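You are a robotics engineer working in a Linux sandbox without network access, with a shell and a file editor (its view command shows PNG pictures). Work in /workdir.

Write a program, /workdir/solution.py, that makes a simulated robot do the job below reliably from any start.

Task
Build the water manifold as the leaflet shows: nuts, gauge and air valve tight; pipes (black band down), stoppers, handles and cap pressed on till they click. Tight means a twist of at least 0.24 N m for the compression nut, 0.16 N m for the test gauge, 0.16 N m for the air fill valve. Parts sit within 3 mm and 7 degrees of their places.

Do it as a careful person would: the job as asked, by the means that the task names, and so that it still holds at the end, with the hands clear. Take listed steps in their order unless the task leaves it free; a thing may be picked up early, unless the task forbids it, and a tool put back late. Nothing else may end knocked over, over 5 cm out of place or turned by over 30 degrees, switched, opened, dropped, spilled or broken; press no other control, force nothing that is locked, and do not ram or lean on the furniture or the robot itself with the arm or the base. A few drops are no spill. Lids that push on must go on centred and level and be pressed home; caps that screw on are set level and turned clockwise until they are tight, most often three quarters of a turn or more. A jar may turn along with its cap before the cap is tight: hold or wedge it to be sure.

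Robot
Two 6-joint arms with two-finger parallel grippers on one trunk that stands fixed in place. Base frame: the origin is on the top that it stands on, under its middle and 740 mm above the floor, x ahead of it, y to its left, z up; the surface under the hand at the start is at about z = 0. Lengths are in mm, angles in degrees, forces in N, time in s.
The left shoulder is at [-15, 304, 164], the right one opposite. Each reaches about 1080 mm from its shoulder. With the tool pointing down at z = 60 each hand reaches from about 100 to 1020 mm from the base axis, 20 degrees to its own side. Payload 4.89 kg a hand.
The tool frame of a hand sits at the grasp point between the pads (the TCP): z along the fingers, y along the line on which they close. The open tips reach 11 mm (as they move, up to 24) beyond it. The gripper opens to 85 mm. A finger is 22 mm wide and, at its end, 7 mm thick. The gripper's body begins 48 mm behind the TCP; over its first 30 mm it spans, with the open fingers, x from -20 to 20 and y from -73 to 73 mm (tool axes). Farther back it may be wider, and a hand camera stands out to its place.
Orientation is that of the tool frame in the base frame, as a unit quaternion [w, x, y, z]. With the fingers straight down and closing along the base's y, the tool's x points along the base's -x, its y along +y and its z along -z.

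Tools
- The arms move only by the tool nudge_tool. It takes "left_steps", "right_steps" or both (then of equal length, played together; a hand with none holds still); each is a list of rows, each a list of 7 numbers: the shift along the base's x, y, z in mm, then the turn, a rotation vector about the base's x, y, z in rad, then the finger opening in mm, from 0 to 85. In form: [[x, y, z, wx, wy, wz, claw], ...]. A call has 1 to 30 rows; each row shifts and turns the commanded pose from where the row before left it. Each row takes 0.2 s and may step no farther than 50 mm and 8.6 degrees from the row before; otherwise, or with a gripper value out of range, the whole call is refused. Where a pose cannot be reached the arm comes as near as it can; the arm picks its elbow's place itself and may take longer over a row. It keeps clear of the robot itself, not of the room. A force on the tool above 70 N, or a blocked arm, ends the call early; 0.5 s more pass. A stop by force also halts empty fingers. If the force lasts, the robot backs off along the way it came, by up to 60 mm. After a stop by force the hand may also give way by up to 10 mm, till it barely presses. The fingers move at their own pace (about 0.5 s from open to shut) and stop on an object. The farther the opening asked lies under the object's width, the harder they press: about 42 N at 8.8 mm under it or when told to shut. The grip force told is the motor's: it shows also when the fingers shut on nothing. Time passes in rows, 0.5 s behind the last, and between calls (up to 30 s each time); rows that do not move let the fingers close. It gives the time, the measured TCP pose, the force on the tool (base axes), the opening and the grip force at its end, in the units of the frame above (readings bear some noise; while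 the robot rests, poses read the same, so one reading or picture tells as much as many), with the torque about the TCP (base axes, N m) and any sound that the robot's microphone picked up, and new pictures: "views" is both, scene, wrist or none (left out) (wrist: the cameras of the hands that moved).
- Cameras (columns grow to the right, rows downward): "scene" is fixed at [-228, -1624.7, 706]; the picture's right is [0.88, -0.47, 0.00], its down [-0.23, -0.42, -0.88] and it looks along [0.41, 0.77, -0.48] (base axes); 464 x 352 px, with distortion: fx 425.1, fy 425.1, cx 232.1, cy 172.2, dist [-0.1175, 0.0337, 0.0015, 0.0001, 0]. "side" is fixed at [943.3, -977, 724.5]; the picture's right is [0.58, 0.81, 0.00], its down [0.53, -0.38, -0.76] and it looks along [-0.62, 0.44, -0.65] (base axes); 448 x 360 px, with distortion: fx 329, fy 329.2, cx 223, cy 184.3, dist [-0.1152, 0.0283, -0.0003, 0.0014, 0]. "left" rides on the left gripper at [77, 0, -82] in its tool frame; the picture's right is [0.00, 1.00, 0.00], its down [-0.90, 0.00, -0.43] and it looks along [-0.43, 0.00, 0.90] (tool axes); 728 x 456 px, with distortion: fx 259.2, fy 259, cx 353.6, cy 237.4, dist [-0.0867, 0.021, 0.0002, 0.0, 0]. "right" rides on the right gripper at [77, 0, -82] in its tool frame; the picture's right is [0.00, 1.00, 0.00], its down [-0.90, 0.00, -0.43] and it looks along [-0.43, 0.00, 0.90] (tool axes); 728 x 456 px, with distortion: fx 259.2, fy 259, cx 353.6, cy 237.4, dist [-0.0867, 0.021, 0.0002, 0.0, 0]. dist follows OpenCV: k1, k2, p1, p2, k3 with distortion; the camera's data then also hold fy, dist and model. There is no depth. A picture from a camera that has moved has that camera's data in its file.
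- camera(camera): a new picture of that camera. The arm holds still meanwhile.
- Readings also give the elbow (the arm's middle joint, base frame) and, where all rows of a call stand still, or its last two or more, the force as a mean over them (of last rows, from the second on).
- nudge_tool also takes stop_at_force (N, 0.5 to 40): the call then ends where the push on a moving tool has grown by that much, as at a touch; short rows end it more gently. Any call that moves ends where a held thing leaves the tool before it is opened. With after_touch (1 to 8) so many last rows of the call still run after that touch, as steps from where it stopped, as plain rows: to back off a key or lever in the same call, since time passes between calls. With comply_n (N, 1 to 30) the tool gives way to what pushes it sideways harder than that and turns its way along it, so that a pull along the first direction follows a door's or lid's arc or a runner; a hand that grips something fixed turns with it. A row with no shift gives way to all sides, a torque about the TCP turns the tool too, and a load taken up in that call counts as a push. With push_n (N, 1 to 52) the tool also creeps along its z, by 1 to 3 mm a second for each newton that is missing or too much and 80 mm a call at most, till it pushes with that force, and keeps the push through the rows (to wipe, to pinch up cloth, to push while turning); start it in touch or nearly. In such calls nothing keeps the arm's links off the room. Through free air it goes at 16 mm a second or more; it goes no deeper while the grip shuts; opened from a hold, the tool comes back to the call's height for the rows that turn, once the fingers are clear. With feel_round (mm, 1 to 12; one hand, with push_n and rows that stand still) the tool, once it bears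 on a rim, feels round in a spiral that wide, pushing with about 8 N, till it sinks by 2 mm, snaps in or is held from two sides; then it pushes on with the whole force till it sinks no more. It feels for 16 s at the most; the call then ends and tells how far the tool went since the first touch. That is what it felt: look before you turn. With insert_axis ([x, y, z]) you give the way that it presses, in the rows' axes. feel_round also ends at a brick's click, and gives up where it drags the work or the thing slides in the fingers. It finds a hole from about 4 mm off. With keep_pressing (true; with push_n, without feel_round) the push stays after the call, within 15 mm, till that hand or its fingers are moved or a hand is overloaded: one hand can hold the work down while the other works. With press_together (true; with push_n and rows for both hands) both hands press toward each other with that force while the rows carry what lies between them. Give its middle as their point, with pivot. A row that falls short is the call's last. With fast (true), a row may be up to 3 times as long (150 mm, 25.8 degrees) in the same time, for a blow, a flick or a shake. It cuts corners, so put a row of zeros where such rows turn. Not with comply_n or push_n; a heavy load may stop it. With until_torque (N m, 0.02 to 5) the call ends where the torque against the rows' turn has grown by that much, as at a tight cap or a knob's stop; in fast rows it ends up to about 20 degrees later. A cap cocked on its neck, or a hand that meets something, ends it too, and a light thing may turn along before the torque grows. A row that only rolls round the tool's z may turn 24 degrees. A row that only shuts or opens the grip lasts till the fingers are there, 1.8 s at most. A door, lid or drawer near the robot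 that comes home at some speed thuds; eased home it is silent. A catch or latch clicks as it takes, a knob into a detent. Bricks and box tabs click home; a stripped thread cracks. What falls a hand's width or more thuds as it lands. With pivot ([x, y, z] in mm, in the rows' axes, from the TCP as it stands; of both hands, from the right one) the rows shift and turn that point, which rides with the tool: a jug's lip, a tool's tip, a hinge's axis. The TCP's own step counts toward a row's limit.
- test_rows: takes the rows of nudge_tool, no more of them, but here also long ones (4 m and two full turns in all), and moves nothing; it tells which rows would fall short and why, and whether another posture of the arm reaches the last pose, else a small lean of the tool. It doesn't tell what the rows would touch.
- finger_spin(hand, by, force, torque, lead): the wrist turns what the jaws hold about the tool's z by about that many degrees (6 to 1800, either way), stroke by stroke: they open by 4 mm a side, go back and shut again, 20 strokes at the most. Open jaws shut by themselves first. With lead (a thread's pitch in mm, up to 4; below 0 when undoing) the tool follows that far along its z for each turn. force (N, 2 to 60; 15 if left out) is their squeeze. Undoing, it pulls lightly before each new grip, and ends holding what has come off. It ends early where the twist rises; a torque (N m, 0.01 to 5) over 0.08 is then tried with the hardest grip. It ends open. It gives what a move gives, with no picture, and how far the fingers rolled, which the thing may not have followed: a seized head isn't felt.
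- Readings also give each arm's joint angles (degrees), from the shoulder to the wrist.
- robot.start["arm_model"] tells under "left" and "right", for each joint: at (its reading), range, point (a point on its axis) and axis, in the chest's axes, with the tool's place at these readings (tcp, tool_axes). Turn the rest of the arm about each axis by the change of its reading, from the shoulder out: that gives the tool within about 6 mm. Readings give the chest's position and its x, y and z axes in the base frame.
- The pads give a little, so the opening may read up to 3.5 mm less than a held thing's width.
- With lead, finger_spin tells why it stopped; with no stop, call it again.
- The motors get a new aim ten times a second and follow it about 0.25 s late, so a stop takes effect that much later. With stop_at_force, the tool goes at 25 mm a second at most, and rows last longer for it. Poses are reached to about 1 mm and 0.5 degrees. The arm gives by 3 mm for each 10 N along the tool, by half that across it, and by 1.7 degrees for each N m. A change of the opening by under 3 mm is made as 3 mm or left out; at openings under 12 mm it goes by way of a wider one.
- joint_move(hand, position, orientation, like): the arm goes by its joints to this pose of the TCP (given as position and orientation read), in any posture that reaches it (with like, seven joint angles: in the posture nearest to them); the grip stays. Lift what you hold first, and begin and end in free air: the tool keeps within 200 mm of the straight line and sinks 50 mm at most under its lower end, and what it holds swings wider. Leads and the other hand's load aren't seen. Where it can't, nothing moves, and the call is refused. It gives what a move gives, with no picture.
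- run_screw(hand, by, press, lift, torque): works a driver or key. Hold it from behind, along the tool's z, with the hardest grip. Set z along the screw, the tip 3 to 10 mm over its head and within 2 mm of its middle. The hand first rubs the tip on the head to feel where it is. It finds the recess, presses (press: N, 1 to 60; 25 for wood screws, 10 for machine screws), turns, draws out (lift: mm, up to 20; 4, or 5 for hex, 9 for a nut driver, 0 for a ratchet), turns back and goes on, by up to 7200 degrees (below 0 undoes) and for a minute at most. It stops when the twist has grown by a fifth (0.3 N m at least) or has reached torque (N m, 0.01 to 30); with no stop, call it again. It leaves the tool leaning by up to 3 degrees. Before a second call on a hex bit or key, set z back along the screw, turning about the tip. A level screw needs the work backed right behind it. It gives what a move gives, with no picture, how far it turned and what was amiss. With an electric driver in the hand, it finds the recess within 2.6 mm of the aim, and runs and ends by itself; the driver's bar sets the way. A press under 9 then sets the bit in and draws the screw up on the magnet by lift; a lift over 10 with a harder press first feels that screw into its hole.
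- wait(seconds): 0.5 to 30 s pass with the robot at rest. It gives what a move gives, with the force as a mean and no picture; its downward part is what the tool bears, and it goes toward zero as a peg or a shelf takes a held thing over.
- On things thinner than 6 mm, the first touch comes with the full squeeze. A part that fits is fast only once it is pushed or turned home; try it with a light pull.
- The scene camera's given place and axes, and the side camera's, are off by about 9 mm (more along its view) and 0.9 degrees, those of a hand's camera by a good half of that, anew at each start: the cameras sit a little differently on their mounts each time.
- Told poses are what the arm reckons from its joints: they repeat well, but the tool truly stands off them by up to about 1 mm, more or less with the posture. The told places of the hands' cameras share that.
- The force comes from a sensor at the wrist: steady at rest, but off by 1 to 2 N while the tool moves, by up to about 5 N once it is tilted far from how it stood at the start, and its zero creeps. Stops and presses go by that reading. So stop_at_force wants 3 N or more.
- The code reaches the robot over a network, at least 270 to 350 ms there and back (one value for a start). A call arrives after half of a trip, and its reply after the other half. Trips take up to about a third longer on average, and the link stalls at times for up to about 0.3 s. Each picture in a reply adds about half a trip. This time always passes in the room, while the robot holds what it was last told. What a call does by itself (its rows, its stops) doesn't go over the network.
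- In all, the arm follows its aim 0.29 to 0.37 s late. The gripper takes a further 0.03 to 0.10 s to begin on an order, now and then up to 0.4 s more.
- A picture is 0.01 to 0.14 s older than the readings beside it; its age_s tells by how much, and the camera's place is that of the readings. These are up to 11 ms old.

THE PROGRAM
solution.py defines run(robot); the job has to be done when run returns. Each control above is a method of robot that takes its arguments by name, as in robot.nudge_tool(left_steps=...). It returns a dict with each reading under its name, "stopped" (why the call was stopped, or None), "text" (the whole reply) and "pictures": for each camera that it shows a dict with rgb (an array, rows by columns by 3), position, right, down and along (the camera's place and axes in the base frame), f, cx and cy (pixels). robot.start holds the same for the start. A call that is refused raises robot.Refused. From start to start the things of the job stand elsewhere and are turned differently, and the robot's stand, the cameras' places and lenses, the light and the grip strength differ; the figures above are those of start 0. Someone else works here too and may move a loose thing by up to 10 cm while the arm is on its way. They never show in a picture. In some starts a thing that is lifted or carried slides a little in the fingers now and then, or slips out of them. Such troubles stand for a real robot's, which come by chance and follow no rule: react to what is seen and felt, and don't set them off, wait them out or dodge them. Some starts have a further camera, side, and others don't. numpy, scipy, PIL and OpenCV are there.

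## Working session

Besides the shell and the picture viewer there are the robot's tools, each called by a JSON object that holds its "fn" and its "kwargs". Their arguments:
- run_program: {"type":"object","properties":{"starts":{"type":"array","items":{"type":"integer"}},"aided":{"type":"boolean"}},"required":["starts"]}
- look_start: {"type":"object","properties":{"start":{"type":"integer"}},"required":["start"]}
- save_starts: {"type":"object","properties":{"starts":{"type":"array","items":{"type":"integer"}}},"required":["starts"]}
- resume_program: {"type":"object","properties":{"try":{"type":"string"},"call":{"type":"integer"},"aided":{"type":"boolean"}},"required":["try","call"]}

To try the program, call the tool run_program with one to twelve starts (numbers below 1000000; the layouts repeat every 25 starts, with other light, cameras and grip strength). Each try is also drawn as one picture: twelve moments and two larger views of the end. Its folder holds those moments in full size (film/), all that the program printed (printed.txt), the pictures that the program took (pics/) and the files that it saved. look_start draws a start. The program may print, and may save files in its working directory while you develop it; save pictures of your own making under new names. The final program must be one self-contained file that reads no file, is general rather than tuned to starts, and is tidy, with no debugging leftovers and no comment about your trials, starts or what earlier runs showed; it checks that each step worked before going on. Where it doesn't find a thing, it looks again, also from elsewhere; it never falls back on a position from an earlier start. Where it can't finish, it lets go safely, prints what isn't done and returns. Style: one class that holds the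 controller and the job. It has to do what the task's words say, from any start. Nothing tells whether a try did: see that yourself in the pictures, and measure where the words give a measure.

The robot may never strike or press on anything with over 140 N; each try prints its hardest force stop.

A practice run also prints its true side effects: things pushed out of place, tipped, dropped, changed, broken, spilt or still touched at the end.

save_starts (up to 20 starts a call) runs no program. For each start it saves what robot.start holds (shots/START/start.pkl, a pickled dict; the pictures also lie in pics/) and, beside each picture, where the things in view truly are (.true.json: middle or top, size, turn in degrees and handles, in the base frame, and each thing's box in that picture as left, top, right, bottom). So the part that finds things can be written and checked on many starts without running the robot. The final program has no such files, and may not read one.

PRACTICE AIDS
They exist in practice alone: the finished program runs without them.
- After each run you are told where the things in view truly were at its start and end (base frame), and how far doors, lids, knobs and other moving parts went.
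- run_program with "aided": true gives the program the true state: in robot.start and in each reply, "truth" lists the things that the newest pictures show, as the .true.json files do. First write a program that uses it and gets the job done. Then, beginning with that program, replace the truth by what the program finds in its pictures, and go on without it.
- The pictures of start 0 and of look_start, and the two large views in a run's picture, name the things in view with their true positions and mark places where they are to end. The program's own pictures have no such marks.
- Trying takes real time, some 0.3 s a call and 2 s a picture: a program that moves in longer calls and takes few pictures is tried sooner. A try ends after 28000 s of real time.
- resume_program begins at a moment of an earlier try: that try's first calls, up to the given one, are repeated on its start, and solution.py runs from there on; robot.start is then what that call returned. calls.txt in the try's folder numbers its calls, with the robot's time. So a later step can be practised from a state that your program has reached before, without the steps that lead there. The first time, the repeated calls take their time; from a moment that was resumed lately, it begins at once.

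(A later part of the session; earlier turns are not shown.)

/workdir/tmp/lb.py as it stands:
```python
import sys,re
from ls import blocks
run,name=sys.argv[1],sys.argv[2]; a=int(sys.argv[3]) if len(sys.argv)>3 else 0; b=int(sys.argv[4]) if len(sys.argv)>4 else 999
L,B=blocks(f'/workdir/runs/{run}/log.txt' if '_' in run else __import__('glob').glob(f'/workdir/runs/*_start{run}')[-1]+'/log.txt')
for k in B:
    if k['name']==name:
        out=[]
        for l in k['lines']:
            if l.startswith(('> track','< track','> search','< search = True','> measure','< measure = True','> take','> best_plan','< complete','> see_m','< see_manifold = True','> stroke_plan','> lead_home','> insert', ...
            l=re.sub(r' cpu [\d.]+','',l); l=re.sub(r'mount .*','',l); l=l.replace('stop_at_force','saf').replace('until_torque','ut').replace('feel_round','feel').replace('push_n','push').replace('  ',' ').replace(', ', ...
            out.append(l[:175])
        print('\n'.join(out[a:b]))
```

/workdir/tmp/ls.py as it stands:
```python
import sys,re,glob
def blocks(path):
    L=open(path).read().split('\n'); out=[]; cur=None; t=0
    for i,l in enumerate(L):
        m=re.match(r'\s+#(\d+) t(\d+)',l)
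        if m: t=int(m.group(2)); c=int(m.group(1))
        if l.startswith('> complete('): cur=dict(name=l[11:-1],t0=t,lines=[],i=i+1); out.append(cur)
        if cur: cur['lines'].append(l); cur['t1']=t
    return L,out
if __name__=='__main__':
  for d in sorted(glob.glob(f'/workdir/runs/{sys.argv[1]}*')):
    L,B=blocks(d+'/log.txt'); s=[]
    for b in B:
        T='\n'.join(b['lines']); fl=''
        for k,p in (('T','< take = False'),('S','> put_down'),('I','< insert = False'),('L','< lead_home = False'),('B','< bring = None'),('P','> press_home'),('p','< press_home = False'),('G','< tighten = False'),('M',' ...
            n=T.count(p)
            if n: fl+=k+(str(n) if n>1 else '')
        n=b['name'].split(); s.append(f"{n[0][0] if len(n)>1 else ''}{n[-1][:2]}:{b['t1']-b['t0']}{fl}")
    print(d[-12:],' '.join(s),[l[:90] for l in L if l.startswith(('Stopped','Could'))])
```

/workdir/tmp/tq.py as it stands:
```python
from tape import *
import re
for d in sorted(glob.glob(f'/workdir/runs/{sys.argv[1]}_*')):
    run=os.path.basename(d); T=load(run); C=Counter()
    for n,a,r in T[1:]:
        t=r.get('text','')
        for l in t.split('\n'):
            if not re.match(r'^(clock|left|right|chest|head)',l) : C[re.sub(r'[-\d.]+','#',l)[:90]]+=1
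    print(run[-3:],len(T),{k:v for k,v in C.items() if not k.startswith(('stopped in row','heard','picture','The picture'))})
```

```bash
cd /workdir; ls; ls tmp | head -80; cd tmp; OMP_NUM_THREADS=1 python3 ls.py 016
```

```text
dev
ed.py
mb.py
mk.sh
pics
runs
sheet.py
shots
solution.py
src
start0
tmp
tools_sheet.py
a.png
b.png
b1.py
b2.py
b3.py
b4.py
b5.py
c.png
c9.py
cal1.pkl
cal101.pkl
cal126.pkl
cal176.pkl
cal26.pkl
cal51.pkl
cal76.pkl
col.py
corr3.npy
corr3l.npy
cp.py
cr.png
cr.py
d1.out
d1.txt
d2.out
d2.txt
d3.py
dA.out
dB.out
dbg.py
dr.py
dry.py
dry0.txt
dry1.txt
dry10.txt
dry11.txt
dry12.txt
dry13.txt
dry14.txt
dry15.txt
dry16.txt
dry17.txt
dry18.txt
dry19.txt
dry2.txt
dry20.txt
dry21.txt
dry22.txt
dry23.txt
dry24.txt
dry3.txt
dry4.txt
dry5.txt
dry6.txt
dry7.txt
dry8.txt
dry9.txt
dryA.txt
dryB.txt
dryC.txt
dryD.txt
dryE.txt
e1.py
e10.py
e11.py
e2.py
e3.py
e4.py
fa.pkl
fa.py
fa2.py
fake.py
fp.out
fp.png
fp.py
fr.py
hd.py
hd2.py
hd3.py
hd4.py
016_start326 wpi:47PF2 rpi:45PF2 bpi:32F wri:32F rri:27 bri:31F wnu:247 rnu:149 bnu:149 wst:68SF2 rst:57SF bst:57SF2 wha:49SF2 rha:64SF bha:52SF va:145SF ca:26F ga:136F []
016_start329 wpi:39PF3 rpi:26F2 bpi:29F2 wri:27 rri:35F bri:30F wnu:244 rnu:163 bnu:151F wst:46SF2 rst:75SF bst:56SF2 wha:105S2F3 rha:138S3F4 bha:109S2F3 va:148F ca:30F2 ga:141F []
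016_start330 wpi:32F2 rpi:27F2 bpi:39PF3 wri:32F rri:31F bri:24 wnu:247 rnu:151 bnu:175 wst:34F2 rst:29F2 bst:62SF2 wha:54SRF2 rha:91TSF3 bha:81S2F3 va:163TSF ca:24F2 ga:139F []
016_start331 wpi:42PF3 rpi:27F bpi:40PF2 wri:24 rri:24 bri:36F wnu:239 rnu:181IB bnu:148 wst:60SF rst:69SF bst:73SF2 wha:88SF rha:32F bha:32F2 va:150SF ca:24F ga:131F []
016_start332 wpi:38F rpi:28F bpi:29F2 wri:28 rri:31 bri:33F wnu:246 rnu:148 bnu:176 wst:31F rst:55F bst:64SF2 wha:60SMF3 rha:57SF2 bha:49F va:160SF ca:24F ga:140F []
016_start334 wpi:38F rpi:33F bpi:33F wri:29 rri:33F bri:33F wnu:262F rnu:176F bnu:149 wst:49F rst:34F bst:88TSFm wha:33F2 rha:57SF3 bha:59SF2 va:142F ca:32F ga:141F []
016_start335 wpi:29F rpi:32F bpi:29F wri:25 rri:26 bri:27 wnu:266 rnu:149 bnu:171F wst:30F rst:29F bst:58SF wha:54SF2 rha:59SF2 bha:58SF2 va:153SF ca:26F ga:134F []
016_start336 wpi:37F rpi:30F bpi:31F wri:30F rri:24 bri:32F wnu:320 rnu:175F bnu:163 wst:56SF2 rst:66SF bst:68SF wha:63SF rha:56SF bha:71S2F3 va:155SF ca:24F ga:134F []
016_start337 wpi:33F2 rpi:43PF3 bpi:25F2 wri:33F rri:31F bri:28 wnu:262 rnu:145 bnu:168 wst:120TSIBF2m rst:61SF bst:57SF2 wha:36F2 rha:33F2 bha:116S2F4 va:263S2IBF ca:23F ga:211SIL2F4 []
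016_start339 wpi:49PF3 rpi:32F bpi:34F wri:30F rri:24 bri:34F wnu:237F rnu:150F bnu:148 wst:48F2 rst:63SF2 bst:59SF2 wha:78T2S2F4 rha:36F2 bha:61SF2 va:151SF ca:26F ga:130F []
016_start341 wpi:38F rpi:28F bpi:27F wri:26 rri:32F bri:24 wnu:237 rnu:147F bnu:145 wst:47F rst:52SF2 bst:51SF2 wha:56SF2 rha:108S2F bha:58SF va:158SF ca:29F ga:133F []
016_start346 wpi:32F rpi:41PF3 bpi:28F wri:35F rri:34F bri:29 wnu:252 rnu:150 bnu:146 wst:47F rst:58SF2 bst:59SF3 wha:137SkF2 rha:93S2kF3 bha:86TSF2 va:261SkF ca:37F ga:140F []
```

```bash
cd /workdir/tmp; OMP_NUM_THREADS=1 python3 tq.py 016 | tail -80
```

```text
326 563 {'taken': 58, 'the right tool went since the first touch: [#, #, #]': 5}
329 608 {'taken': 62, 'the right tool went since the first touch: [#, #, #]': 10}
330 586 {'taken': 64, 'the right upper arm leant on something, up to # N': 18, 'the right tool went since the first touch: [#, #, #]': 3}
331 568 {'taken': 65, 'the right tool went since the first touch: [#, #, #]': 4}
332 556 {'taken': 58, 'the right tool went since the first touch: [#, #, #]': 7, 'the right upper arm leant on something, up to # N': 5}
334 538 {'taken': 56, 'the right tool went since the first touch: [#, #, #]': 14}
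335 557 {'taken': 60, 'the right tool went since the first touch: [#, #, #]': 4}
336 599 {'taken': 58, 'the right tool went since the first touch: [#, #, #]': 14}
337 661 {'taken': 81, 'the right tool went since the first touch: [#, #, #]': 10}
339 541 {'taken': 58, 'the right tool went since the first touch: [#, #, #]': 14}
341 559 {'taken': 56, 'the right tool went since the first touch: [#, #, #]': 6}
346 637 {'taken': 62, 'the right tool went since the first touch: [#, #, #]': 7, 'the left tool went since the first touch: [#, #, #]': 3}
```

```bash
cd /workdir/tmp; cat ls.py; ls ../runs | tail -30; ls ../runs/016_start337; OMP_NUM_THREADS=1 python3 lb.py 337 "gauge"
```

```text
import sys,re,glob
def blocks(path):
    L=open(path).read().split('\n'); out=[]; cur=None; t=0
    for i,l in enumerate(L):
        m=re.match(r'\s+#(\d+) t(\d+)',l)
        if m: t=int(m.group(2)); c=int(m.group(1))
        if l.startswith('> complete('): cur=dict(name=l[11:-1],t0=t,lines=[],i=i+1); out.append(cur)
        if cur: cur['lines'].append(l); cur['t1']=t
    return L,out
if __name__=='__main__':
  for d in sorted(glob.glob(f'/workdir/runs/{sys.argv[1]}*')):
    L,B=blocks(d+'/log.txt'); s=[]
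    for b in B:
        T='\n'.join(b['lines']); fl=''
        for k,p in (('T','< take = False'),('S','> put_down'),('I','< insert = False'),('L','< lead_home = False'),('B','< bring = None'),('P','> press_home'),('p','< press_home = False'),('G','< tighten = False'),('M','< see_manifold = False'),('N','< best_plan = None'),('R','REACH'),('k','> park'),('F','force on the tool'),('m','< measure = False')):
            n=T.count(p)
            if n: fl+=k+(str(n) if n>1 else '')
        n=b['name'].split(); s.append(f"{n[0][0] if len(n)>1 else ''}{n[-1][:2]}:{b['t1']-b['t0']}{fl}")
    print(d[-12:],' '.join(s),[l[:90] for l in L if l.startswith(('Stopped','Could'))])
014_start263
014_start265
014_start267
014_start270
014_start271
014_start274
015_start300
015_start302
015_start303
015_start304
015_start307
015_start308
015_start313
015_start315
015_start317
015_start321
015_start323
015_start324
016_start326
016_start329
016_start330
016_start331
016_start332
016_start334
016_start335
016_start336
016_start337
016_start339
016_start341
016_start346
calls.txt
end.pkl
film
film.png
log.txt
pics
printed.txt
solution.py
state_109.pkl
state_229.pkl
state_272.pkl
state_325.pkl
state_37.pkl
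state_374.pkl
state_400.pkl
state_423.pkl
state_437.pkl
state_451.pkl
state_487.pkl
state_570.pkl
state_58.pkl
state_583.pkl
state_659.pkl
state_70.pkl
state_83.pkl
state_96.pkl
survey.pkl
tape.pkl
< best_plan = plan right direct=True cost=3.0 w=(49.5 52) white gauge standing [ 49.3 -262.5] dir 1 r336 s1.22 tool [49.1 -261.7 49.2] y-255 t22
  #584 t1534 r 8r g68 [40.6 -229.5 132.1] y-255 t22 68.4 F [1.3 -0.2 0.2] Tz -0.09
  #585 picture
 measured white gauge standing [ 49.2 -263. ] dir -1 r214 s1.35
  #586 t1536 r 1r g68 [40.9 -233.3 123.5] y-255 t22 68.4 F [0.8 0.2 0.8] Tz -0.05
  #587 t1541 r 17r g68 saf=8 [49.6 -262.6 48.2] y-255 t22 68.4 F [1.4 -0.2 0.4] Tz -0.1
  #588 t1543 r 1r g0 [49.4 -262.7 48.3] y-255 t22 50.5 F [1.1 -0.4 -0.4] Tz -0.09
  #589 t1544 r 2r g0 [49.3 -262.8 74.8] y-255 t22 50.5 F [1.3 0.2 -0.8] Tz -0.1
  #590 t1549 r 20r g0 [241.6 -280.1 155.4] y-29 t22 49.9 F [0.1 -0.4 -0.8] Tz -0.06
  #591 picture
 manifold [225.6 -145.8 0.0 y-88.9] 
  #592 t1551 r 1r g0 [240.9 -280.7 120.7] y-29 t22 49.9 F [0.0 -0.7 -1.1] Tz -0.09
< bring = [240.9 -280.6 110.3 y151.1]
  #593 t1553 r 8r g0 saf=4 [240.8 -280.8 115.0] y-29 t22 49.9 F [0.4 -1.5 -1.5] Tz -0.08 STOP stopped in row 5 (right hand): the force on the tool changed by as much as was as
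  #594 t1557 r 1r g0 push=8 feel=3 [240.7 -280.9 110.5] y-29 t22 49.9 F [-0.4 0.3 0.6] Tz -0.06 STOP stopped in row 1 (right hand): it sank and bears again or is held from two
< lead_home = False
> caught([240.9 -280.6 110.3 y151.1])
  #595 t1558 r 1r g0 [240.4 -280.8 112.1] y-29 t22 49.9 F [-0.5 -0.6 -1.2] Tz -0.09
  #596 t1560 r 4r g0 saf=6 [240.6 -280.7 124.4] y-29 t22 49.9 F [-0.4 -0.7 -1.1] Tz -0.09
< caught = False
  #597 t1561 r 1r g0 [240.1 -280.6 155.3] y-29 t22 49.9 F [0.4 -0.7 -0.9] Tz -0.09
  #598 t1562 r 1r g0 [240.2 -280.6 155.2] y-29 t22 49.9 F [0.5 -0.6 -0.7] Tz -0.07
  #599 picture
 manifold [225.7 -146.0 0.0 y-88.9] 
  #600 t1564 r 1r g0 [240.6 -280.6 120.2] y-29 t22 49.9 F [0.3 -1.4 -1.1] Tz -0.09
< bring = [241.0 -280.8 110.3 y151.1]
  #601 t1566 r 8r g0 saf=4 [240.5 -280.8 110.6] y-29 t22 49.9 F [1.5 -1.0 -5.0] Tz -0.06 STOP stopped in row 7 (right hand): the force on the tool changed by as much as was as
  #602 t1570 r 1r g0 push=8 feel=5 [239.8 -281.8 110.3] y-29 t22 49.9 F [-1.1 -3.9 -1.0] Tz -0.07 STOP stopped in row 1 (right hand): it sank and bears again or is held from t
< lead_home = False
> caught([241.0 -280.8 110.3 y151.1])
  #603 t1572 r 1r g0 [239.8 -281.2 111.4] y-29 t22 49.9 F [-0.5 -2.9 -1.2] Tz -0.1
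  #604 t1573 r 4r g0 saf=6 [241.4 -280.1 124.0] y-29 t22 49.9 F [0.0 -0.3 -1.5] Tz -0.07
< caught = False
  #605 t1574 r 1r g0 [241.3 -279.7 155.4] y-29 t22 49.9 F [-0.4 -0.6 -1.5] Tz -0.09
> put_down()
  #606 t1577 r 8r g0 [380.5 -13.6 93.6] y-40 t22 49.9 F [0.2 -0.8 -1.1] Tz -0.06
  #607 t1578 r 1r g0 [380.2 -15.4 57.7] y-40 t22 49.9 F [-0.3 -0.6 -1.2] Tz -0.05
  #608 t1581 r 6r g0 saf=3.5 [380.9 -15.8 50.9] y-40 t22 49.9 F [-0.2 -0.3 0.5] Tz -0.04 STOP stopped in row 6 (right hand): the force on the tool changed by as much as was as
  #609 t1582 r 2r g68 [380.2 -15.2 93.5] y-40 t22 67.9 F [0.4 -0.1 -0.8] Tz -0.04
< insert = False
> examine(gauge [380. -15. 22.])
  #610 t1585 r 8r g85 [397.3 -15.2 146.4] y-0 t-15 85.3 F [1.0 1.2 0.8] Tz -0.04
  #611 picture
  #612 t1590 r 16r g85 [371.4 -0.2 146.9] y-240 t-15 85.3 F [0.6 0.7 0.1] Tz 0.0
  #613 picture
  #614 t1598 r 30r g85 [370.7 -29.6 146.1] y-112 t-14 85.3 F [0.2 -0.1 -0.3] Tz -0.07
  #615 t1599 r 1r g85 [371.5 -29.9 147.2] y-120 t-15 85.3 F [0.9 -0.9 0.2] Tz -0.11
  #616 picture
< examine = False
< best_plan = plan right direct=True cost=1.0 w=(49.5 52) white gauge standing [381.2 -15.5] dir -3 r200 s1.20 tool [381.2 -15.3 47.0] y-90 t2
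  #617 t1604 r 6r g68 [380.3 -19.2 137.4] y-90 t2 67.9 F [0.5 0.4 0.1] Tz -0.02
  #618 picture
 measured white gauge standing [381. -15.2] dir -0 r212 s1.26
  #619 t1607 r 1r g68 [381.3 -17.0 126.6] y-90 t2 67.9 F [0.1 0.0 0.4] Tz -0.01
  #620 t1608 r 1r g68 [381.2 -18.1 126.8] y-90 t2 67.9 F [0.8 0.6 0.8] Tz -0.02
  #621 t1612 r 17r g68 saf=8 [381.5 -14.9 47.3] y-90 t2 67.9 F [0.4 1.0 0.4] Tz -0.01
  #622 t1614 r 1r g0 [381.3 -15.0 47.5] y-90 t2 50.8 F [0.9 0.3 0.3] Tz -0.01
  #623 t1615 r 2r g0 [381.0 -14.5 72.1] y-90 t2 50.8 F [0.9 0.7 -0.7] Tz -0.01
  #624 t1618 r 8r g0 [240.8 -280.1 155.4] y-74 t3 50.8 F [1.2 0.5 -0.8] Tz -0.03
  #625 picture
 manifold [225.8 -146.9 0.0 y-89.1] 
  #626 t1620 r 1r g0 [240.1 -280.8 120.1] y-74 t3 50.8 F [0.9 0.1 -0.6] Tz -0.01
  #627 t1621 r 1r g0 [240.5 -282.2 119.6] y-74 t2 50.8 F [0.5 0.0 -0.8] Tz -0.01
< bring = [240.3 -281.5 109.5 y105.9]
  #628 t1623 r 8r g0 saf=4 [240.0 -281.3 111.4] y-74 t2 50.8 F [0.5 1.3 -0.4] Tz -0.02 STOP stopped in row 7 (right hand): the force on the tool changed by as much as was aske
  #629 t1628 r 1r g0 push=8 feel=3 [238.7 -281.4 106.1] y-74 t2 50.8 F [1.9 0.0 -1.4] Tz -0.05 STOP stopped in row 1 (right hand): it sank and bears again or is held from two 
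< lead_home = True
  #630 t1630 r 3r g59 [240.8 -281.5 154.8] y-74 t2 59.7 F [0.8 1.0 -0.1] Tz -0.03
< insert = True
> tighten(gauge)
< stroke_plan = strokes right t0 centre 90.0 sweep 130
  #631 t1636 r 22r g58 [241.0 -281.3 184.1] y90 t-0 59.7 F [0.0 0.7 0.7] Tz -0.05
  #632 picture
 manifold [225.5 -147.7 0.0 y-89.4] 
  #633 t1638 r 1r g58 [239.5 -281.7 164.0] y90 t-0 59.2 F [0.9 0.6 0.5] Tz -0.03
  #634 t1639 r 1r g58 [239.9 -283.4 164.5] y-270 t0 59.2 F [1.0 0.0 0.1] Tz -0.02
  #635 t1642 r 13r g58 saf=8 [239.9 -283.4 105.4] y-270 t0 59.2 F [0.8 0.9 0.6] Tz -0.03
  #636 t1645 r 9r g58 [239.8 -281.9 104.2] y-205 t-0 59.7 F [1.5 0.1 0.2] Tz 0.0
  #637 t1650 r 18r g44 ut=0.24 [238.0 -282.9 103.9] y25 t-0 49.9 F [-5.7 5.1 0.2] Tz -0.06
  #638 t1655 r 18r g58 [239.5 -282.3 104.5] y-205 t-0 58.0 F [0.5 -0.2 -0.1] Tz -0.04
  #639 t1660 r 18r g44 ut=0.24 [237.9 -282.5 104.2] y25 t0 50.8 F [-3.4 3.1 0.1] Tz -0.02
  #640 t1665 r 18r g58 [239.0 -283.1 104.8] y-205 t0 58.3 F [0.7 -0.5 -0.1] Tz -0.03
  #641 t1670 r 18r g44 ut=0.24 [238.2 -282.5 104.9] y25 t0 50.8 F [-7.4 -3.7 1.3] Tz 0.01
  #642 t1675 r 18r g58 [239.4 -281.9 103.3] y-205 t-0 57.7 F [0.4 -0.1 -0.4] Tz -0.02
  #643 t1680 r 18r g44 ut=0.24 [238.9 -283.0 103.1] y25 t0 50.8 F [-7.0 0.6 0.4] Tz 0.0
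  #644 t1685 r 18r g58 [239.6 -283.3 103.7] y-205 t0 58.3 F [1.1 0.8 0.0] Tz -0.04
  #645 t1689 r 18r g44 ut=0.24 [238.2 -282.8 103.4] y25 t0 49.9 F [0.4 -2.7 0.2] Tz 0.01
  #646 t1694 r 18r g58 [239.6 -282.2 103.4] y-205 t-0 58.0 F [1.1 0.1 0.5] Tz -0.01
  #647 t1699 r 18r g44 ut=0.24 [238.5 -283.2 103.1] y25 t0 50.5 F [-3.9 -2.7 0.4] Tz -0.05
  #648 t1704 r 18r g58 [239.5 -282.3 103.2] y-205 t-0 58.0 F [0.7 0.4 0.3] Tz -0.04
  #649 t1710 r 18r g44 ut=0.24 [239.3 -282.8 102.9] y25 t0 50.8 F [2.5 0.7 -4.3] Tz -0.05
  #650 t1715 r 18r g58 [239.1 -282.4 103.4] y-205 t0 58.9 F [0.4 0.4 0.2] Tz -0.03
  #651 t1720 r 18r g44 ut=0.24 [239.4 -282.7 103.1] y25 t0 50.8 F [-5.3 -2.7 0.9] Tz 0.02
  #652 t1725 r 18r g58 [239.4 -282.4 102.0] y-205 t-0 58.9 F [0.9 0.2 -0.4] Tz -0.02
  #653 t1728 r 18r g44 ut=0.24 [239.1 -282.9 102.1] y-238 t-0 50.5 F [2.5 2.6 -0.1] Tz -0.26 STOP stopped in row 7 (right hand): the torque grew by the a
  #654 t1729 r 1r g58 [239.2 -282.9 102.0] y-237 t-0 58.3 F [1.0 0.4 0.3] Tz -0.02
  #655 t1731 r 5r g58 [239.4 -282.2 101.8] y-205 t-0 58.3 F [0.5 0.6 0.2] Tz -0.03
> strain(gauge 130)
  #656 t1733 r 1r g0 [239.0 -282.9 102.0] y-205 t0 50.8 F [-2.2 -4.0 2.0] Tz -0.09
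  #657 t1736 r 30r g0 ut=0.55 [239.0 -282.9 102.0] y-212 t0 50.8 F [1.9 -0.8 0.2] Tz -0.01 STOP stopped in row 10 (right hand): the torque grew by the a
< strain = 2 items
  #658 t1738 r 1r g58 [239.0 -283.2 101.7] y-212 t0 58.9 F [0.4 0.1 0.6] Tz -0.02
  #659 t1741 r 10r g58 [239.7 -282.1 185.0] y-270 t0 58.9 F [1.1 0.3 0.4] Tz -0.05
< tighten = True
Done: gauge.
  #660 t1742 r 4r g58 [239.0 -282.3 335.0] y-270 t0 58.9 F [0.8 0.4 0.0] Tz -0.04
manifold [225.5 -147.7 0.0 y-89.4] rack [338.4 190.0 0.0 y101.8] easel [485.0 -120.0 0.0 y-1.5]
```

```bash
cd /workdir; wc -l mb.py; sed -n 1,520p mb.py
```

```text
2195 mb.py
"""Builds the water manifold.

The hand cameras find the manifold, the pipe rack, the easel and the loose parts by fitting
solid models to the pictures. A planner chooses for each part a hand, a grasp and a free way
to its place, and force, height, finger gap and the click tell whether the step has worked.
Lengths are in mm, angles in degrees unless a name says otherwise; poses are 4 x 4 matrices.
"""
import heapq
from collections import Counter
from functools import lru_cache
from itertools import product
from types import SimpleNamespace as Record

import cv2
import numpy as np
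from numpy.linalg import inv, norm
from scipy.ndimage import binary_fill_holes, binary_opening, distance_transform_edt
from scipy.optimize import least_squares
from scipy.spatial import ConvexHull
from scipy.spatial.transform import Rotation

# ---------------------------------------------------------------- geometry

UP = np.array([0.0, 0.0, 1.0])


def turn(axis, degrees):
    return Rotation.from_euler(axis, degrees, degrees=True).as_matrix()


def pose(place=(0, 0, 0), yaw=0.0, attitude=np.eye(3)):
    frame = np.eye(4)
    frame[:3, :3] = turn("z", yaw) @ attitude
    frame[:3, 3] = place
    return frame


def twist(values):
    """The pose given by a shift and a rotation vector in degrees."""
    return pose(values[:3], 0, Rotation.from_rotvec(np.radians(values[3:])).as_matrix())


def apply(frame, points):
    return np.asarray(points, float) @ frame[:3, :3].T + frame[:3, 3]


def shifted(frames, by):
    frames = np.array(frames)
    frames[..., :3, 3] += by
    return frames


def backed(frames, distance):
    """Tool poses drawn back along the fingers."""
    return shifted(frames, -distance * frames[..., :3, 2])


def spun(frame, centre, angles):
    """Copies of a pose, turned by each angle about the upright through centre."""
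    return np.array([pose(centre, angle) for angle in angles]) @ shifted(frame, -np.asarray(centre))


def down(tilt):
    """Attitude of a tool that points down; a positive tilt brings its camera above it."""
    return np.diag([-1.0, 1.0, -1.0]) @ turn("y", tilt)


def heading(vector):
    return np.degrees(np.arctan2(vector[1], vector[0]))


# ---------------------------------------------------------------- solid models

def circle(radius, corners=32, phase=0.0):
    angles = np.radians(phase + np.arange(corners) * 360 / corners)
    return radius * np.c_[np.cos(angles), np.sin(angles)]


def layers(*sections):
    """The corners of a convex solid, from its outlines at several heights."""
    return np.vstack([np.c_[outline, np.full(len(outline), z)] for outline, z in sections])


def cylinder(radius, foot, top, at=(0, 0)):
    return layers((circle(radius) + at, foot), (circle(radius) + at, top))


def box(x0, x1, y0, y1, z0, z1, chamfer=0.0):
    if chamfer:
        inset = chamfer * np.repeat(1 - np.eye(3), 2, axis=1) * np.tile([1, -1], 3)
        return np.vstack([box(*limits) for limits in [x0, x1, y0, y1, z0, z1] + inset])
    return np.array([[x, y, z] for x in (x0, x1) for y in (y0, y1) for z in (z0, z1)], float)


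def shape(solids, covers=()):
    """Edges and faces of a union of convex solids; covers only hide what lies behind them."""
    edges, planes, skins = [], [], []
    for index, corners in enumerate([*solids, *covers]):
        hull = ConvexHull(corners)
        planes.append(np.unique(hull.equations.round(5), axis=0))
        face, side = np.nonzero(hull.neighbors > np.arange(len(hull.neighbors))[:, None])
        normals = hull.equations[face, :3], hull.equations[hull.neighbors[face, side], :3]
        ends = [corners[hull.simplices[face, (side + k) % 3]] for k in (1, 2)]
        found = np.stack([*ends, *normals], 1)[np.sum(normals[0] * normals[1], 1) < 0.9999]
        long = [np.linspace(a, b, int(norm(b - a) / 20) + 2) for a, b, _, _ in found if norm(b - a) > 30]
        skins.append(np.vstack([corners, *long]))
        if index < len(solids):
            edges.append(found)
    start, end, left, right = np.concatenate(edges).transpose(1, 0, 2)
    return Record(solids=list(solids), planes=planes, skins=skins, start=start, end=end,
                  left=left, right=right, sharp=np.sum(left * right, 1) < 0.93)


def block(frame, x0, x1, y0, y1, z0, z1, rounding=0.0):
    """An obstacle: a box in the given frame, grown sideways by rounding (so also a cylinder)."""
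    centre = frame @ pose([(x0 + x1) / 2, (y0 + y1) / 2, (z0 + z1) / 2])
    half = np.array([x1 - x0, y1 - y0, z1 - z0]) / 2
    extent = abs(centre[:3, :3]) @ (half + [rounding, rounding, 0])
    return Record(frame=centre, half=half, rounding=rounding, extent=extent)


def post(frame, radius, foot, top, at=(0, 0)):
    return block(frame, at[0], at[0], at[1], at[1], foot, top, radius)


# The manifold's x runs along its bar from the air valve to the gauge; its valves point to -y.
BAR_Y, VALVE_Y, AIR_X, GAUGE_X = 12.5, -32.5, -130, 135
BOARD_BOX = (-170, 170, -57.5, 57.5, 0, 18.2)
OUTLETS = {"red": -65, "white": 0, "blue": 65}


def manifold_solids():
    solids = [box(*BOARD_BOX), box(-152, 152, -3.5, 28.5, 18.2, 51, 3),
              cylinder(6.35, 51, 63, (AIR_X, BAR_Y)), cylinder(6.35, 51, 62, (GAUGE_X, BAR_Y))]
    for x in OUTLETS.values():
        at = (x, BAR_Y)
        solids += [cylinder(11.5, 51, 68, at), box(x - 12, x + 12, -43.4, -3.5, 18.2, 45.2, 2.8),
                   np.vstack([cylinder(5.25, 68, 82, at), cylinder(3.7, 82, 84, at)]),
                   np.vstack([box(x - 4.75, x + 4.75, -34.85, -30.15, 45.2, 56.7),
                              box(x - 4.75, x + 4.75, -33.65, -31.35, 56.7, 58.2)])]
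    for x in (-100, 100):
        solids += [box(x - 6, x + 6, -5, 30, 18.2, 52.7), box(x - 6, x + 6, -19.3, 44.3, 18.2, 20)]
    return solids


def manifold_blocks(frame):
    blocks = [block(frame, -170, 170, -57.5, 57.5, 0, 20), block(frame, -153, 153, -4, 29, 0, 52),
              block(frame, -166, 166, 1, 24, 0, 46),
              post(frame, 6.5, 0, 63, (AIR_X, BAR_Y)), post(frame, 6.5, 0, 63, (GAUGE_X, BAR_Y))]
    for x in OUTLETS.values():
        blocks += [post(frame, 11.5, 0, 68, (x, BAR_Y)), post(frame, 5.5, 0, 84, (x, BAR_Y)),
                   block(frame, x - 12, x + 12, -44, 0, 0, 46), block(frame, x - 5, x + 5, -35, -30, 0, 58)]
    return blocks


def handle_solids():
    hub = [(-5.5, 0), (5.5, 0), (5.5, 15.2), (-5.5, 15.2)]
    wing = np.array([(5.5, 0), (12, 0), (21, 5), (21, 19.3), (5.5, 15.2)])
    return [np.array([[x, y, z] for x, z in outline for y in (-7, 7)], float)
            for outline in (hub, wing, wing * [-1, 1])]


MANIFOLD = shape(manifold_solids())
LABEL, END_PLUGS = [box(-161, -95, -48, -19, 18, 19)], [box(-165, 165, 2, 23, 24, 45)]
RACK_BOXES = [(-75, 75, -20, 80, 0, 8), (-75, 75, 40, 80, 8, 26)]
RACK_PEGS, RACK_TOP = (-50, 0, 50), 8
RACK = shape([box(*limits) for limits in RACK_BOXES])
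RACK_HOLES = [cylinder(9, 26, 26.5, (x, 60)) for x in RACK_PEGS]
EASEL_LEAN = pose(attitude=turn("y", 30))
EASEL = shape([apply(EASEL_LEAN, box(-2, 10, -225, 225, 0, 310)), box(0, 170, -225, 225, 0, 2)])

# Each part stands on its origin with z up, as it is mounted.
#   tones: its colours     radius, height: its bulk     side: height of its axis when it lies
#   width: what the fingers close on, least and most     opening: the gap that passes over it
#   standing: height of the fingertips over its foot     lying: their place along its axis
KINDS = {
    "pipe": Record(model=shape([cylinder(7.5, 0, 90), cylinder(5.7, 90, 90.1)]),
                   tones=tuple(OUTLETS), radius=7.5, height=90, side=7.5,
                   width=(15, 15), opening=35, standing=21, lying=36),
    "ring": Record(model=shape([cylinder(10.7, 0, 9.4), cylinder(8.9, -0.1, 9.5)]),
                   tones=("copper",), radius=10.7, height=9.4, side=10.3,
                   width=(20, 21.5), opening=34, standing=2, lying=5),
    "nut": Record(model=shape([cylinder(16.7, 0, 21.7), cylinder(8.9, 21.7, 21.8)]),
                  tones=("brass", "copper"), radius=17, height=21.7, side=15.7,
                  width=(31.3, 34), opening=47, standing=6, lying=14),
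    "stopper": Record(model=shape([layers((circle(3.5), 0), (circle(5), 1.5), (circle(5), 14)),
                                   cylinder(10.1, 14, 27)]),
                      tones=("black",), radius=10.3, height=27, side=10.1,
                      width=(20, 21.5), opening=34, standing=15, lying=20.5),
    "handle": Record(model=shape(handle_solids()),
                     tones=tuple(OUTLETS), radius=21, height=19.3, side=7,
                     width=(42, 42), opening=55, standing=10, lying=14),
    "valve": Record(model=shape([layers((circle(13.3, 6, 30), 0), (circle(13.3, 6, 30), 16.8)),
                                 layers((circle(10), 16.8), (circle(3.1), 20)), cylinder(3.1, 20, 41.3)]),
                    tones=("brass", "copper"), radius=13.4, height=41.3, side=11.7,
                    width=(23.2, 27), opening=40, standing=4, lying=14),
    "cap": Record(model=shape([cylinder(7.5, 0, 14.2)]),
                  tones=("brass",), radius=7.5, height=14.2, side=7.5,
                  width=(14, 15.5), opening=29, standing=4, lying=11),
    "gauge": Record(model=shape([cylinder(12.5, 0, 21.5), cylinder(25.4, 21.5, 37.5),
                                 cylinder(25.9, 37.5, 43.3), cylinder(23.1, 43.3, 43.4)]),
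                    tones=("white", "black"), radius=26, height=43.4, side=25.9,
                    width=(49.5, 52), opening=68, standing=25, lying=33),
}
RESTS = {"pipe": ("lying", "standing"), "ring": ("standing", "lying"),
         "stopper": ("lying", "inverted"), "valve": ("lying", "standing"),
         "handle": ("lying", "standing", "inverted")}
ENDS_ALIKE = ("pipe", "ring", "nut", "cap")


def rests(kind):
    """The ways in which a kind of part rests, the usual one first."""
    return RESTS.get(kind, ("standing", "lying", "inverted"))


def resting(kind, rest, x, y, yaw):
    """The pose of a part that rests on the table with its middle over x, y."""
    spec = KINDS[kind]
    if rest == "lying":
        return pose([x, y, spec.side], yaw, turn("x", 90)) @ pose([0, 0, -spec.height / 2])
    if rest == "inverted":
        return pose([x, y, spec.height], yaw, turn("x", 180))
    return pose([x, y, 0], yaw)


def rest_of(frame):
    return ("inverted", "lying", "standing")[int(np.round(frame[2, 2])) + 1]


def upended(kind, frame):
    return frame @ pose(KINDS[kind].height * UP, 0, turn("y", 180))


def make_part(kind, tone, frame, score=1.3, racked=False):
    """score tells how well the part fitted the picture, range from how far that was taken.

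    A part is sure once it is known how it lies, and examined if pictures from several sides tell that.
    A stray leans on something, lies on something, or is otherwise out of reach of the usual grasps."""
    return Record(kind=kind, tone=tone, pose=frame, score=score, range=300.0,
                  racked=racked, sure=racked, examined=False, stray=False, home=False)


def revise(part, found):
    """Takes over a better sighting; a part whose ends look alike stays the way round that it was."""
    agreement = part.pose[:3, 2] @ found.pose[:3, 2] * (part.kind == found.kind)
    if found.kind in ENDS_ALIKE and agreement < -0.7:
        found.pose, agreement = upended(found.kind, found.pose), -agreement
    vars(part).update(vars(found), sure=part.sure and agreement > 0.7)


def doubt(part):
    return part.range * (1.6 - part.score) ** 2


def middle(part):
    return apply(part.pose, [0, 0, KINDS[part.kind].height / 2])


def corners_of(kind, frame):
    return apply(frame, np.vstack(KINDS[kind].model.solids))


def part_blocks(kind, frame):
    if kind == "handle":
        return [block(frame, -21, 21, -7, 7, 0, 19.3)]
    if kind == "valve":
        return [post(frame, 13.4, 0, 19), post(frame, 3.5, 0, 41.3)]
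    return [post(frame, KINDS[kind].radius, 0, KINDS[kind].height)]


# ---------------------------------------------------------------- the gripper

def tip(gap):
    """How far the fingertips reach beyond the TCP."""
    return np.sqrt(57.15 ** 2 - (gap / 2 - 6.5) ** 2) - 32.5


def finger_boxes(gap):
    """(frame, limits) of the pads and links of both fingers, in tool axes."""
    end, face = tip(gap), gap / 2
    swing = np.array([0, face - 6.5, end + 32.5])
    inner_root, outer_root = np.array([0, 12.7, -76.5]), np.array([0, 30.6, -83])
    knuckle = outer_root + turn("x", 41.2 - np.degrees(np.arcsin(swing[1] / 57.15))) @ [0, 31.5, -4.1]

    def link(a, b, half_width, radius):
        frame = pose(a, 0, turn("x", np.degrees(np.arctan2(a[1] - b[1], b[2] - a[2]))))
        return frame, (-half_width, half_width, -radius, radius, -0.7 * radius, norm(b - a) + 0.7 * radius)

    boxes = [(pose(), (-11, 11, face, face + 6.5, end - 37.5, end)),
             (pose(), (-8, 8, face + 6.5, face + 12.5, end - 42, end - 8)),
             link(inner_root + swing, outer_root + swing, 13.5, 7),
             link(outer_root + swing, knuckle, 13.5, 8), link(inner_root, inner_root + swing, 19.5, 6)]
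    return [(pose(yaw=yaw) @ frame, limits) for yaw in (0, 180) for frame, limits in boxes]


PALM_BOXES = [(pose(), (-20, 20, -42, 42, -75, -48)), (pose(), (-32, 32, -42, 42, -101, -75))]
CAMERA_BOXES = [(pose(), (62, 98, -17, 17, -119, -82)), (pose(), (36, 64, -9, 9, -128, -108)),
                (pose(), (-56, -33, -17, 17, -124, -84))]


@lru_cache(maxsize=None)
def hand_spheres(gap):
    """Rows of x, y, z and radius that cover the gripper; the pads' have no radius."""
    spheres = [[0, 0, z, 39] for z in (-125, -150, -175, -200)]
    for index, (frame, limits) in enumerate(finger_boxes(gap) + PALM_BOXES + CAMERA_BOXES):
        step, radius = (8, 0) if index in (0, 5) else (14, 1)
        low, high = np.reshape(limits, (3, 2)).T
        axes = [np.linspace(a, b, int(np.ceil((b - a) / step)) + 1) for a, b in zip(low, high)]
        grid = np.stack(np.meshgrid(*axes), -1).reshape(-1, 3)
        skin = apply(frame, grid[((grid == low) | (grid == high)).any(1)])
        spheres.extend(np.c_[skin, np.full(len(skin), radius)])
    return np.array(spheres)


def load_spheres(kind, hold):
    """Spheres that cover a part held at the pose hold, in tool axes."""
    spec = KINDS[kind]
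    if kind == "handle":
        centres, radius = np.array([[x, 0, z] for x in (-16, -5, 5, 16) for z in (5, 14)]), 8
    else:
        radius = spec.radius
        inset = min(radius, spec.height) / 2
        centres = np.linspace(inset * UP, (spec.height - inset) * UP, int(spec.height / radius) + 1)
    return np.c_[apply(hold, centres), np.full(len(centres), radius + 1)]


# ---------------------------------------------------------------- pictures

def make_view(picture, mount, tool, gap, links, slack):
    """A picture with its camera, the mat in it, and the area that the robot itself hides."""
    left, _, right = np.linalg.svd(np.array([picture[key] for key in ("right", "down", "along")]).T)
    told = pose(picture["position"], 0, left @ right)
    rgb = picture["rgb"].astype(np.float32)
    view = Record(told=told, eye=told @ mount, tool=tool, gap=gap, links=links, size=rgb.shape[:2],
                  lens=np.array([[picture["f"], 0, picture["cx"]],
                                 [0, picture.get("fy", picture["f"]), picture["cy"]], [0, 0, 1]]),
                  distortion=np.array(picture.get("dist", np.zeros(5)), float),
                  image=cv2.GaussianBlur(np.log(rgb + 25), (0, 0), 0.6))
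    red, green, blue = np.log(cv2.GaussianBlur(rgb, (0, 0), 0.7) + 12).transpose(2, 0, 1)
    hue = np.dstack([red - green, blue - green])
    greenish = hue[::3, ::3][(abs(hue[::3, ::3, 1] + 0.36) < 0.24) & (green[::3, ::3] > 4)]
    mat_hue = np.array([-0.08, -0.35])
    if len(greenish) > 100:
        mat_hue = np.median(greenish[greenish[:, 0] <= np.percentile(greenish[:, 0], 20)], 0)
        for _ in range(3):
            mat_hue = np.median(greenish[norm(greenish - mat_hue, axis=1) < 0.1], 0)
    hue -= mat_hue.astype(np.float32)
    off_hue = norm(hue / np.float32([0.15, 0.2]), axis=2)
    unclipped, usual = red < np.log(242 + 12), np.median(green[off_hue <= max(0.7, off_hue.min())])
    weight = ((off_hue < 0.7) & unclipped) * np.exp(2.5 * np.minimum(green - usual, 0)) + 1e-5
    light = green - cv2.GaussianBlur(green * weight, (0, 0), 7) / cv2.GaussianBlur(weight, (0, 0), 7)
    view.tone = np.dstack([hue, light])
    view.mat = (np.hypot(off_hue, light / 0.55) < 1) & unclipped
    mask_robot(view, slack)
    return view


def mask_robot(view, slack):
    ball = layers(*[(circle(np.sqrt(1 - z * z), 10), z) for z in (-0.95, -0.6, 0, 0.6, 0.95)])
    (centres,), radii = beads(view.links)
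    solids = [centre + radius * ball for centre, radius in zip(centres, radii)]
    solids += [apply(view.tool @ frame, box(*limits)) for frame, limits in finger_boxes(view.gap) + PALM_BOXES]
    view.robot = grown(silhouette(view, solids, pose()), slack)


def grown(mask, pixels):
    disc = cv2.getStructuringElement(cv2.MORPH_ELLIPSE, (2 * pixels + 1, 2 * pixels + 1))
    return cv2.dilate(mask.astype(np.uint8), disc) > 0


def project(view, points):
    return through_lens(view, (points - view.eye[:3, 3]) @ view.eye[:3, :3])


def through_lens(view, local):
    """Pixels of points in the camera's axes; those behind it fall far outside the picture."""
    flat = local[..., :2] / np.maximum(local[..., 2:], 1e-3)
    flat /= np.maximum(norm(flat, axis=-1, keepdims=True) / 3, 1)
    x, y = flat[..., 0], flat[..., 1]
    k1, k2, p1, p2, k3 = view.distortion
    r2 = x * x + y * y
    scale = 1 + r2 * (k1 + r2 * (k2 + r2 * k3))
    bent = np.stack([x * scale + 2 * p1 * x * y + p2 * (r2 + 2 * x * x),
                     y * scale + p1 * (r2 + 2 * y * y) + 2 * p2 * x * y], -1)
    return bent * view.lens.diagonal()[:2] + view.lens[:2, 2]


def on_level(view, pixel, height):
    """The point at this height that a pixel shows."""
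    flat = cv2.undistortPoints(np.array([[pixel]], float), view.lens, view.distortion).ravel()
    ray = view.eye[:3, :3] @ [*flat, 1]
    return view.eye[:3, 3] + ray * (height - view.eye[2, 3]) / min(ray[2], -1e-3)


def sample(view, layer, pixels, margin=2):
    """The layer's values at the pixels, and which of them the picture shows."""
    size = np.array(view.size[::-1])
    u, v = np.moveaxis(np.clip(pixels.round(), 0, size - 1).astype(int), -1, 0)
    inside = ((pixels > margin) & (pixels < size - 1 - margin)).all(-1)
    return layer[v, u], inside & ~view.robot[v, u]


def rays_round(corners):
    """Rays round the part of a convex solid that lies ahead of a camera, both in that camera's axes."""
    ahead, behind = corners[corners[:, 2] > 1], corners[corners[:, 2] <= 1, None]
    if len(behind):
        ahead = np.vstack([ahead, *(ahead + (behind - ahead) * (ahead[:, 2:] - 1) / (ahead - behind)[..., 2:])])
    rays = ahead[cv2.convexHull(np.float32(ahead[:, :2] / ahead[:, 2:]), returnPoints=False).ravel()]
    rays /= norm(rays, axis=1, keepdims=True)
    sides = np.roll(rays, -1, 0) - rays
    count = int(20 * norm(sides, axis=1).max() ** 1.5) + 1
    return (rays[:, None] + sides[:, None] * np.arange(count)[:, None] / count).reshape(-1, 3)


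def silhouette(view, solids, frame, corner=(0, 0), size=None):
    mask, to_camera = np.zeros(size or view.size, np.uint8), inv(view.eye) @ frame
    for corners in (apply(to_camera, corners) for corners in solids):
        if corners[:, 2].max() > 1:
            pixels = (through_lens(view, rays_round(corners)) - corner) * 16
            cv2.fillPoly(mask, [pixels.round().astype(np.int32)], 255, cv2.LINE_8, 4)
    return mask > 0


def visible_edges(model, eye, step):
    """Points on the outlines and sharp edges that are seen from eye, with their directions."""
    sight = eye - model.start
    left, right = np.sum(model.left * sight, 1) > 0, np.sum(model.right * sight, 1) > 0
    shown = (left ^ right) | (model.sharp & left)
    along = (model.end - model.start)[shown]
    lengths = norm(along, axis=1)
    reach = np.cumsum(lengths)
    stations = np.arange(step / 2, reach[-1], step)
    edge = np.searchsorted(reach, stations)
    directions = along[edge] / lengths[edge, None]
    points = model.end[shown][edge] - directions * (reach[edge] - stations)[:, None]
    seen = np.ones(len(points), bool)
    for planes in model.planes:
        rate = (eye - points) @ planes[:, :3].T
        rate[abs(rate) < 1e-9] = 1e-9
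        cut = -(points @ planes[:, :3].T + planes[:, 3] + 0.05) / rate
        seen &= np.where(rate < 0, cut, 0).max(1).clip(0) >= np.where(rate > 0, cut, 1).min(1)
    return points[seen], directions[seen]


def nearest_edges(view, pixels, normals, width):
    """How far along each normal the picture has an edge, and how clear that edge is."""
    offsets = np.arange(-width - 1, width + 1.01, 0.5)
    profile = 0
    for side in (-1, 0, 1):
        spots = pixels[:, None] + normals[:, None] * offsets[:, None] + side * normals[:, None, ::-1] * [1, -1]
        profile += cv2.remap(view.image, spots.astype(np.float32), None, cv2.INTER_LINEAR) / 3
    slope = norm(profile[:, 2:] - profile[:, :-2], axis=2)
    before, here, after, offsets = slope[:, :-2], slope[:, 1:-1], slope[:, 2:], offsets[2:-2]
    merit = ((here >= after) & (here > before)) * np.sqrt(here) * np.exp(-(offsets / width) ** 2)
    best = np.arange(len(pixels)), merit.argmax(1)
    before, here, after, found = before[best], here[best], after[best], merit[best] > 0
    between = 0.25 * (before - after) / np.minimum(before - 2 * here + after, -1e-6)
    return offsets[best[1]] + between * found, np.clip((here - 0.04) / 0.16, 0, 1) * found


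def fit(views, model, place, spread, widths, step, start=None):
    """Fits the values from which place(values, view) makes the model's pose.

    The values are expected within spread of zero. Returns them with the share of the model's
    edges that the pictures confirm."""
    values = np.zeros(len(spread)) if start is None else start
    stiffness, quality = 1 / np.square(spread), 0.0
    for width in widths:
        matches, weights = [], []
        for view in views:
            frame = place(values, view)
            points, directions = visible_edges(model, apply(inv(frame), view.eye[:3, 3]), step)
            pixels = project(view, apply(frame, points))
            seen = sample(view, view.mat, pixels, 6)[1]
            if seen.sum() < 5:
                continue
            points, pixels = points[seen], pixels[seen]
            normals = (project(view, apply(frame, points + 0.1 * directions[seen])) - pixels)[:, ::-1] * [1, -1]
            normals /= norm(normals, axis=1, keepdims=True) + 1e-9
            offsets, clearness = nearest_edges(view, pixels, normals, width)
            matches.append((view, points, normals, pixels + normals * offsets[:, None]))
            weights.append(clearness)
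        if not matches:
            return values, 0.0

        def misses(trial):
            return np.concatenate([np.sum((project(view, apply(place(trial, view), points)) - found) * normals, 1)
                                   for view, points, normals, found in matches])

        weights, miss, change = np.concatenate(weights), misses(values), np.zeros(len(values))
        slopes = np.array([misses(values + unit / 100) - miss for unit in np.eye(len(values))]).T * 100
        for _ in range(5):
            trust = weights / (1 + ((miss + slopes @ change) / (0.3 * width)) ** 2)
            change = -np.linalg.solve(slopes.T @ (slopes * trust[:, None]) + np.diag(stiffness),
                                      slopes.T @ (trust * miss) + stiffness * values)
        values = values + change
        quality = np.mean(weights * (abs(miss + slopes @ change) < 0.8))
    return values, quality


def slid(frame, values, centre=None):
    """A pose shifted by x and y, turned by an angle about centre, and perhaps raised."""
    centre = frame[:3, 3] if centre is None else centre
    return shifted(spun(frame, centre, values[2:3])[0], [values[0], values[1], sum(values[3:])])


def fit_on_table(views, model, frame, spread, widths, step, centre=None):
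    values, quality = fit(views, model, lambda trial, view: slid(frame, trial, centre), spread, widths, step)
    return slid(frame, values[:3], centre), quality


def tone_names(tones):
    """The names of the colours of pixels, given by their hue and light beside the mat's."""
    warm, cool, light = np.moveaxis(tones - [0.12, 0.17, 0], -1, 0)
    sector = np.searchsorted([-140, -65, -28, 55], heading([warm, cool]))
    return np.where(np.hypot(warm, cool) < 0.17, np.where(light > -0.05, "white", "black"),
                    np.array(["blue", "brass", "copper", "red", "blue"])[sector])


def tone_of(tones):
```

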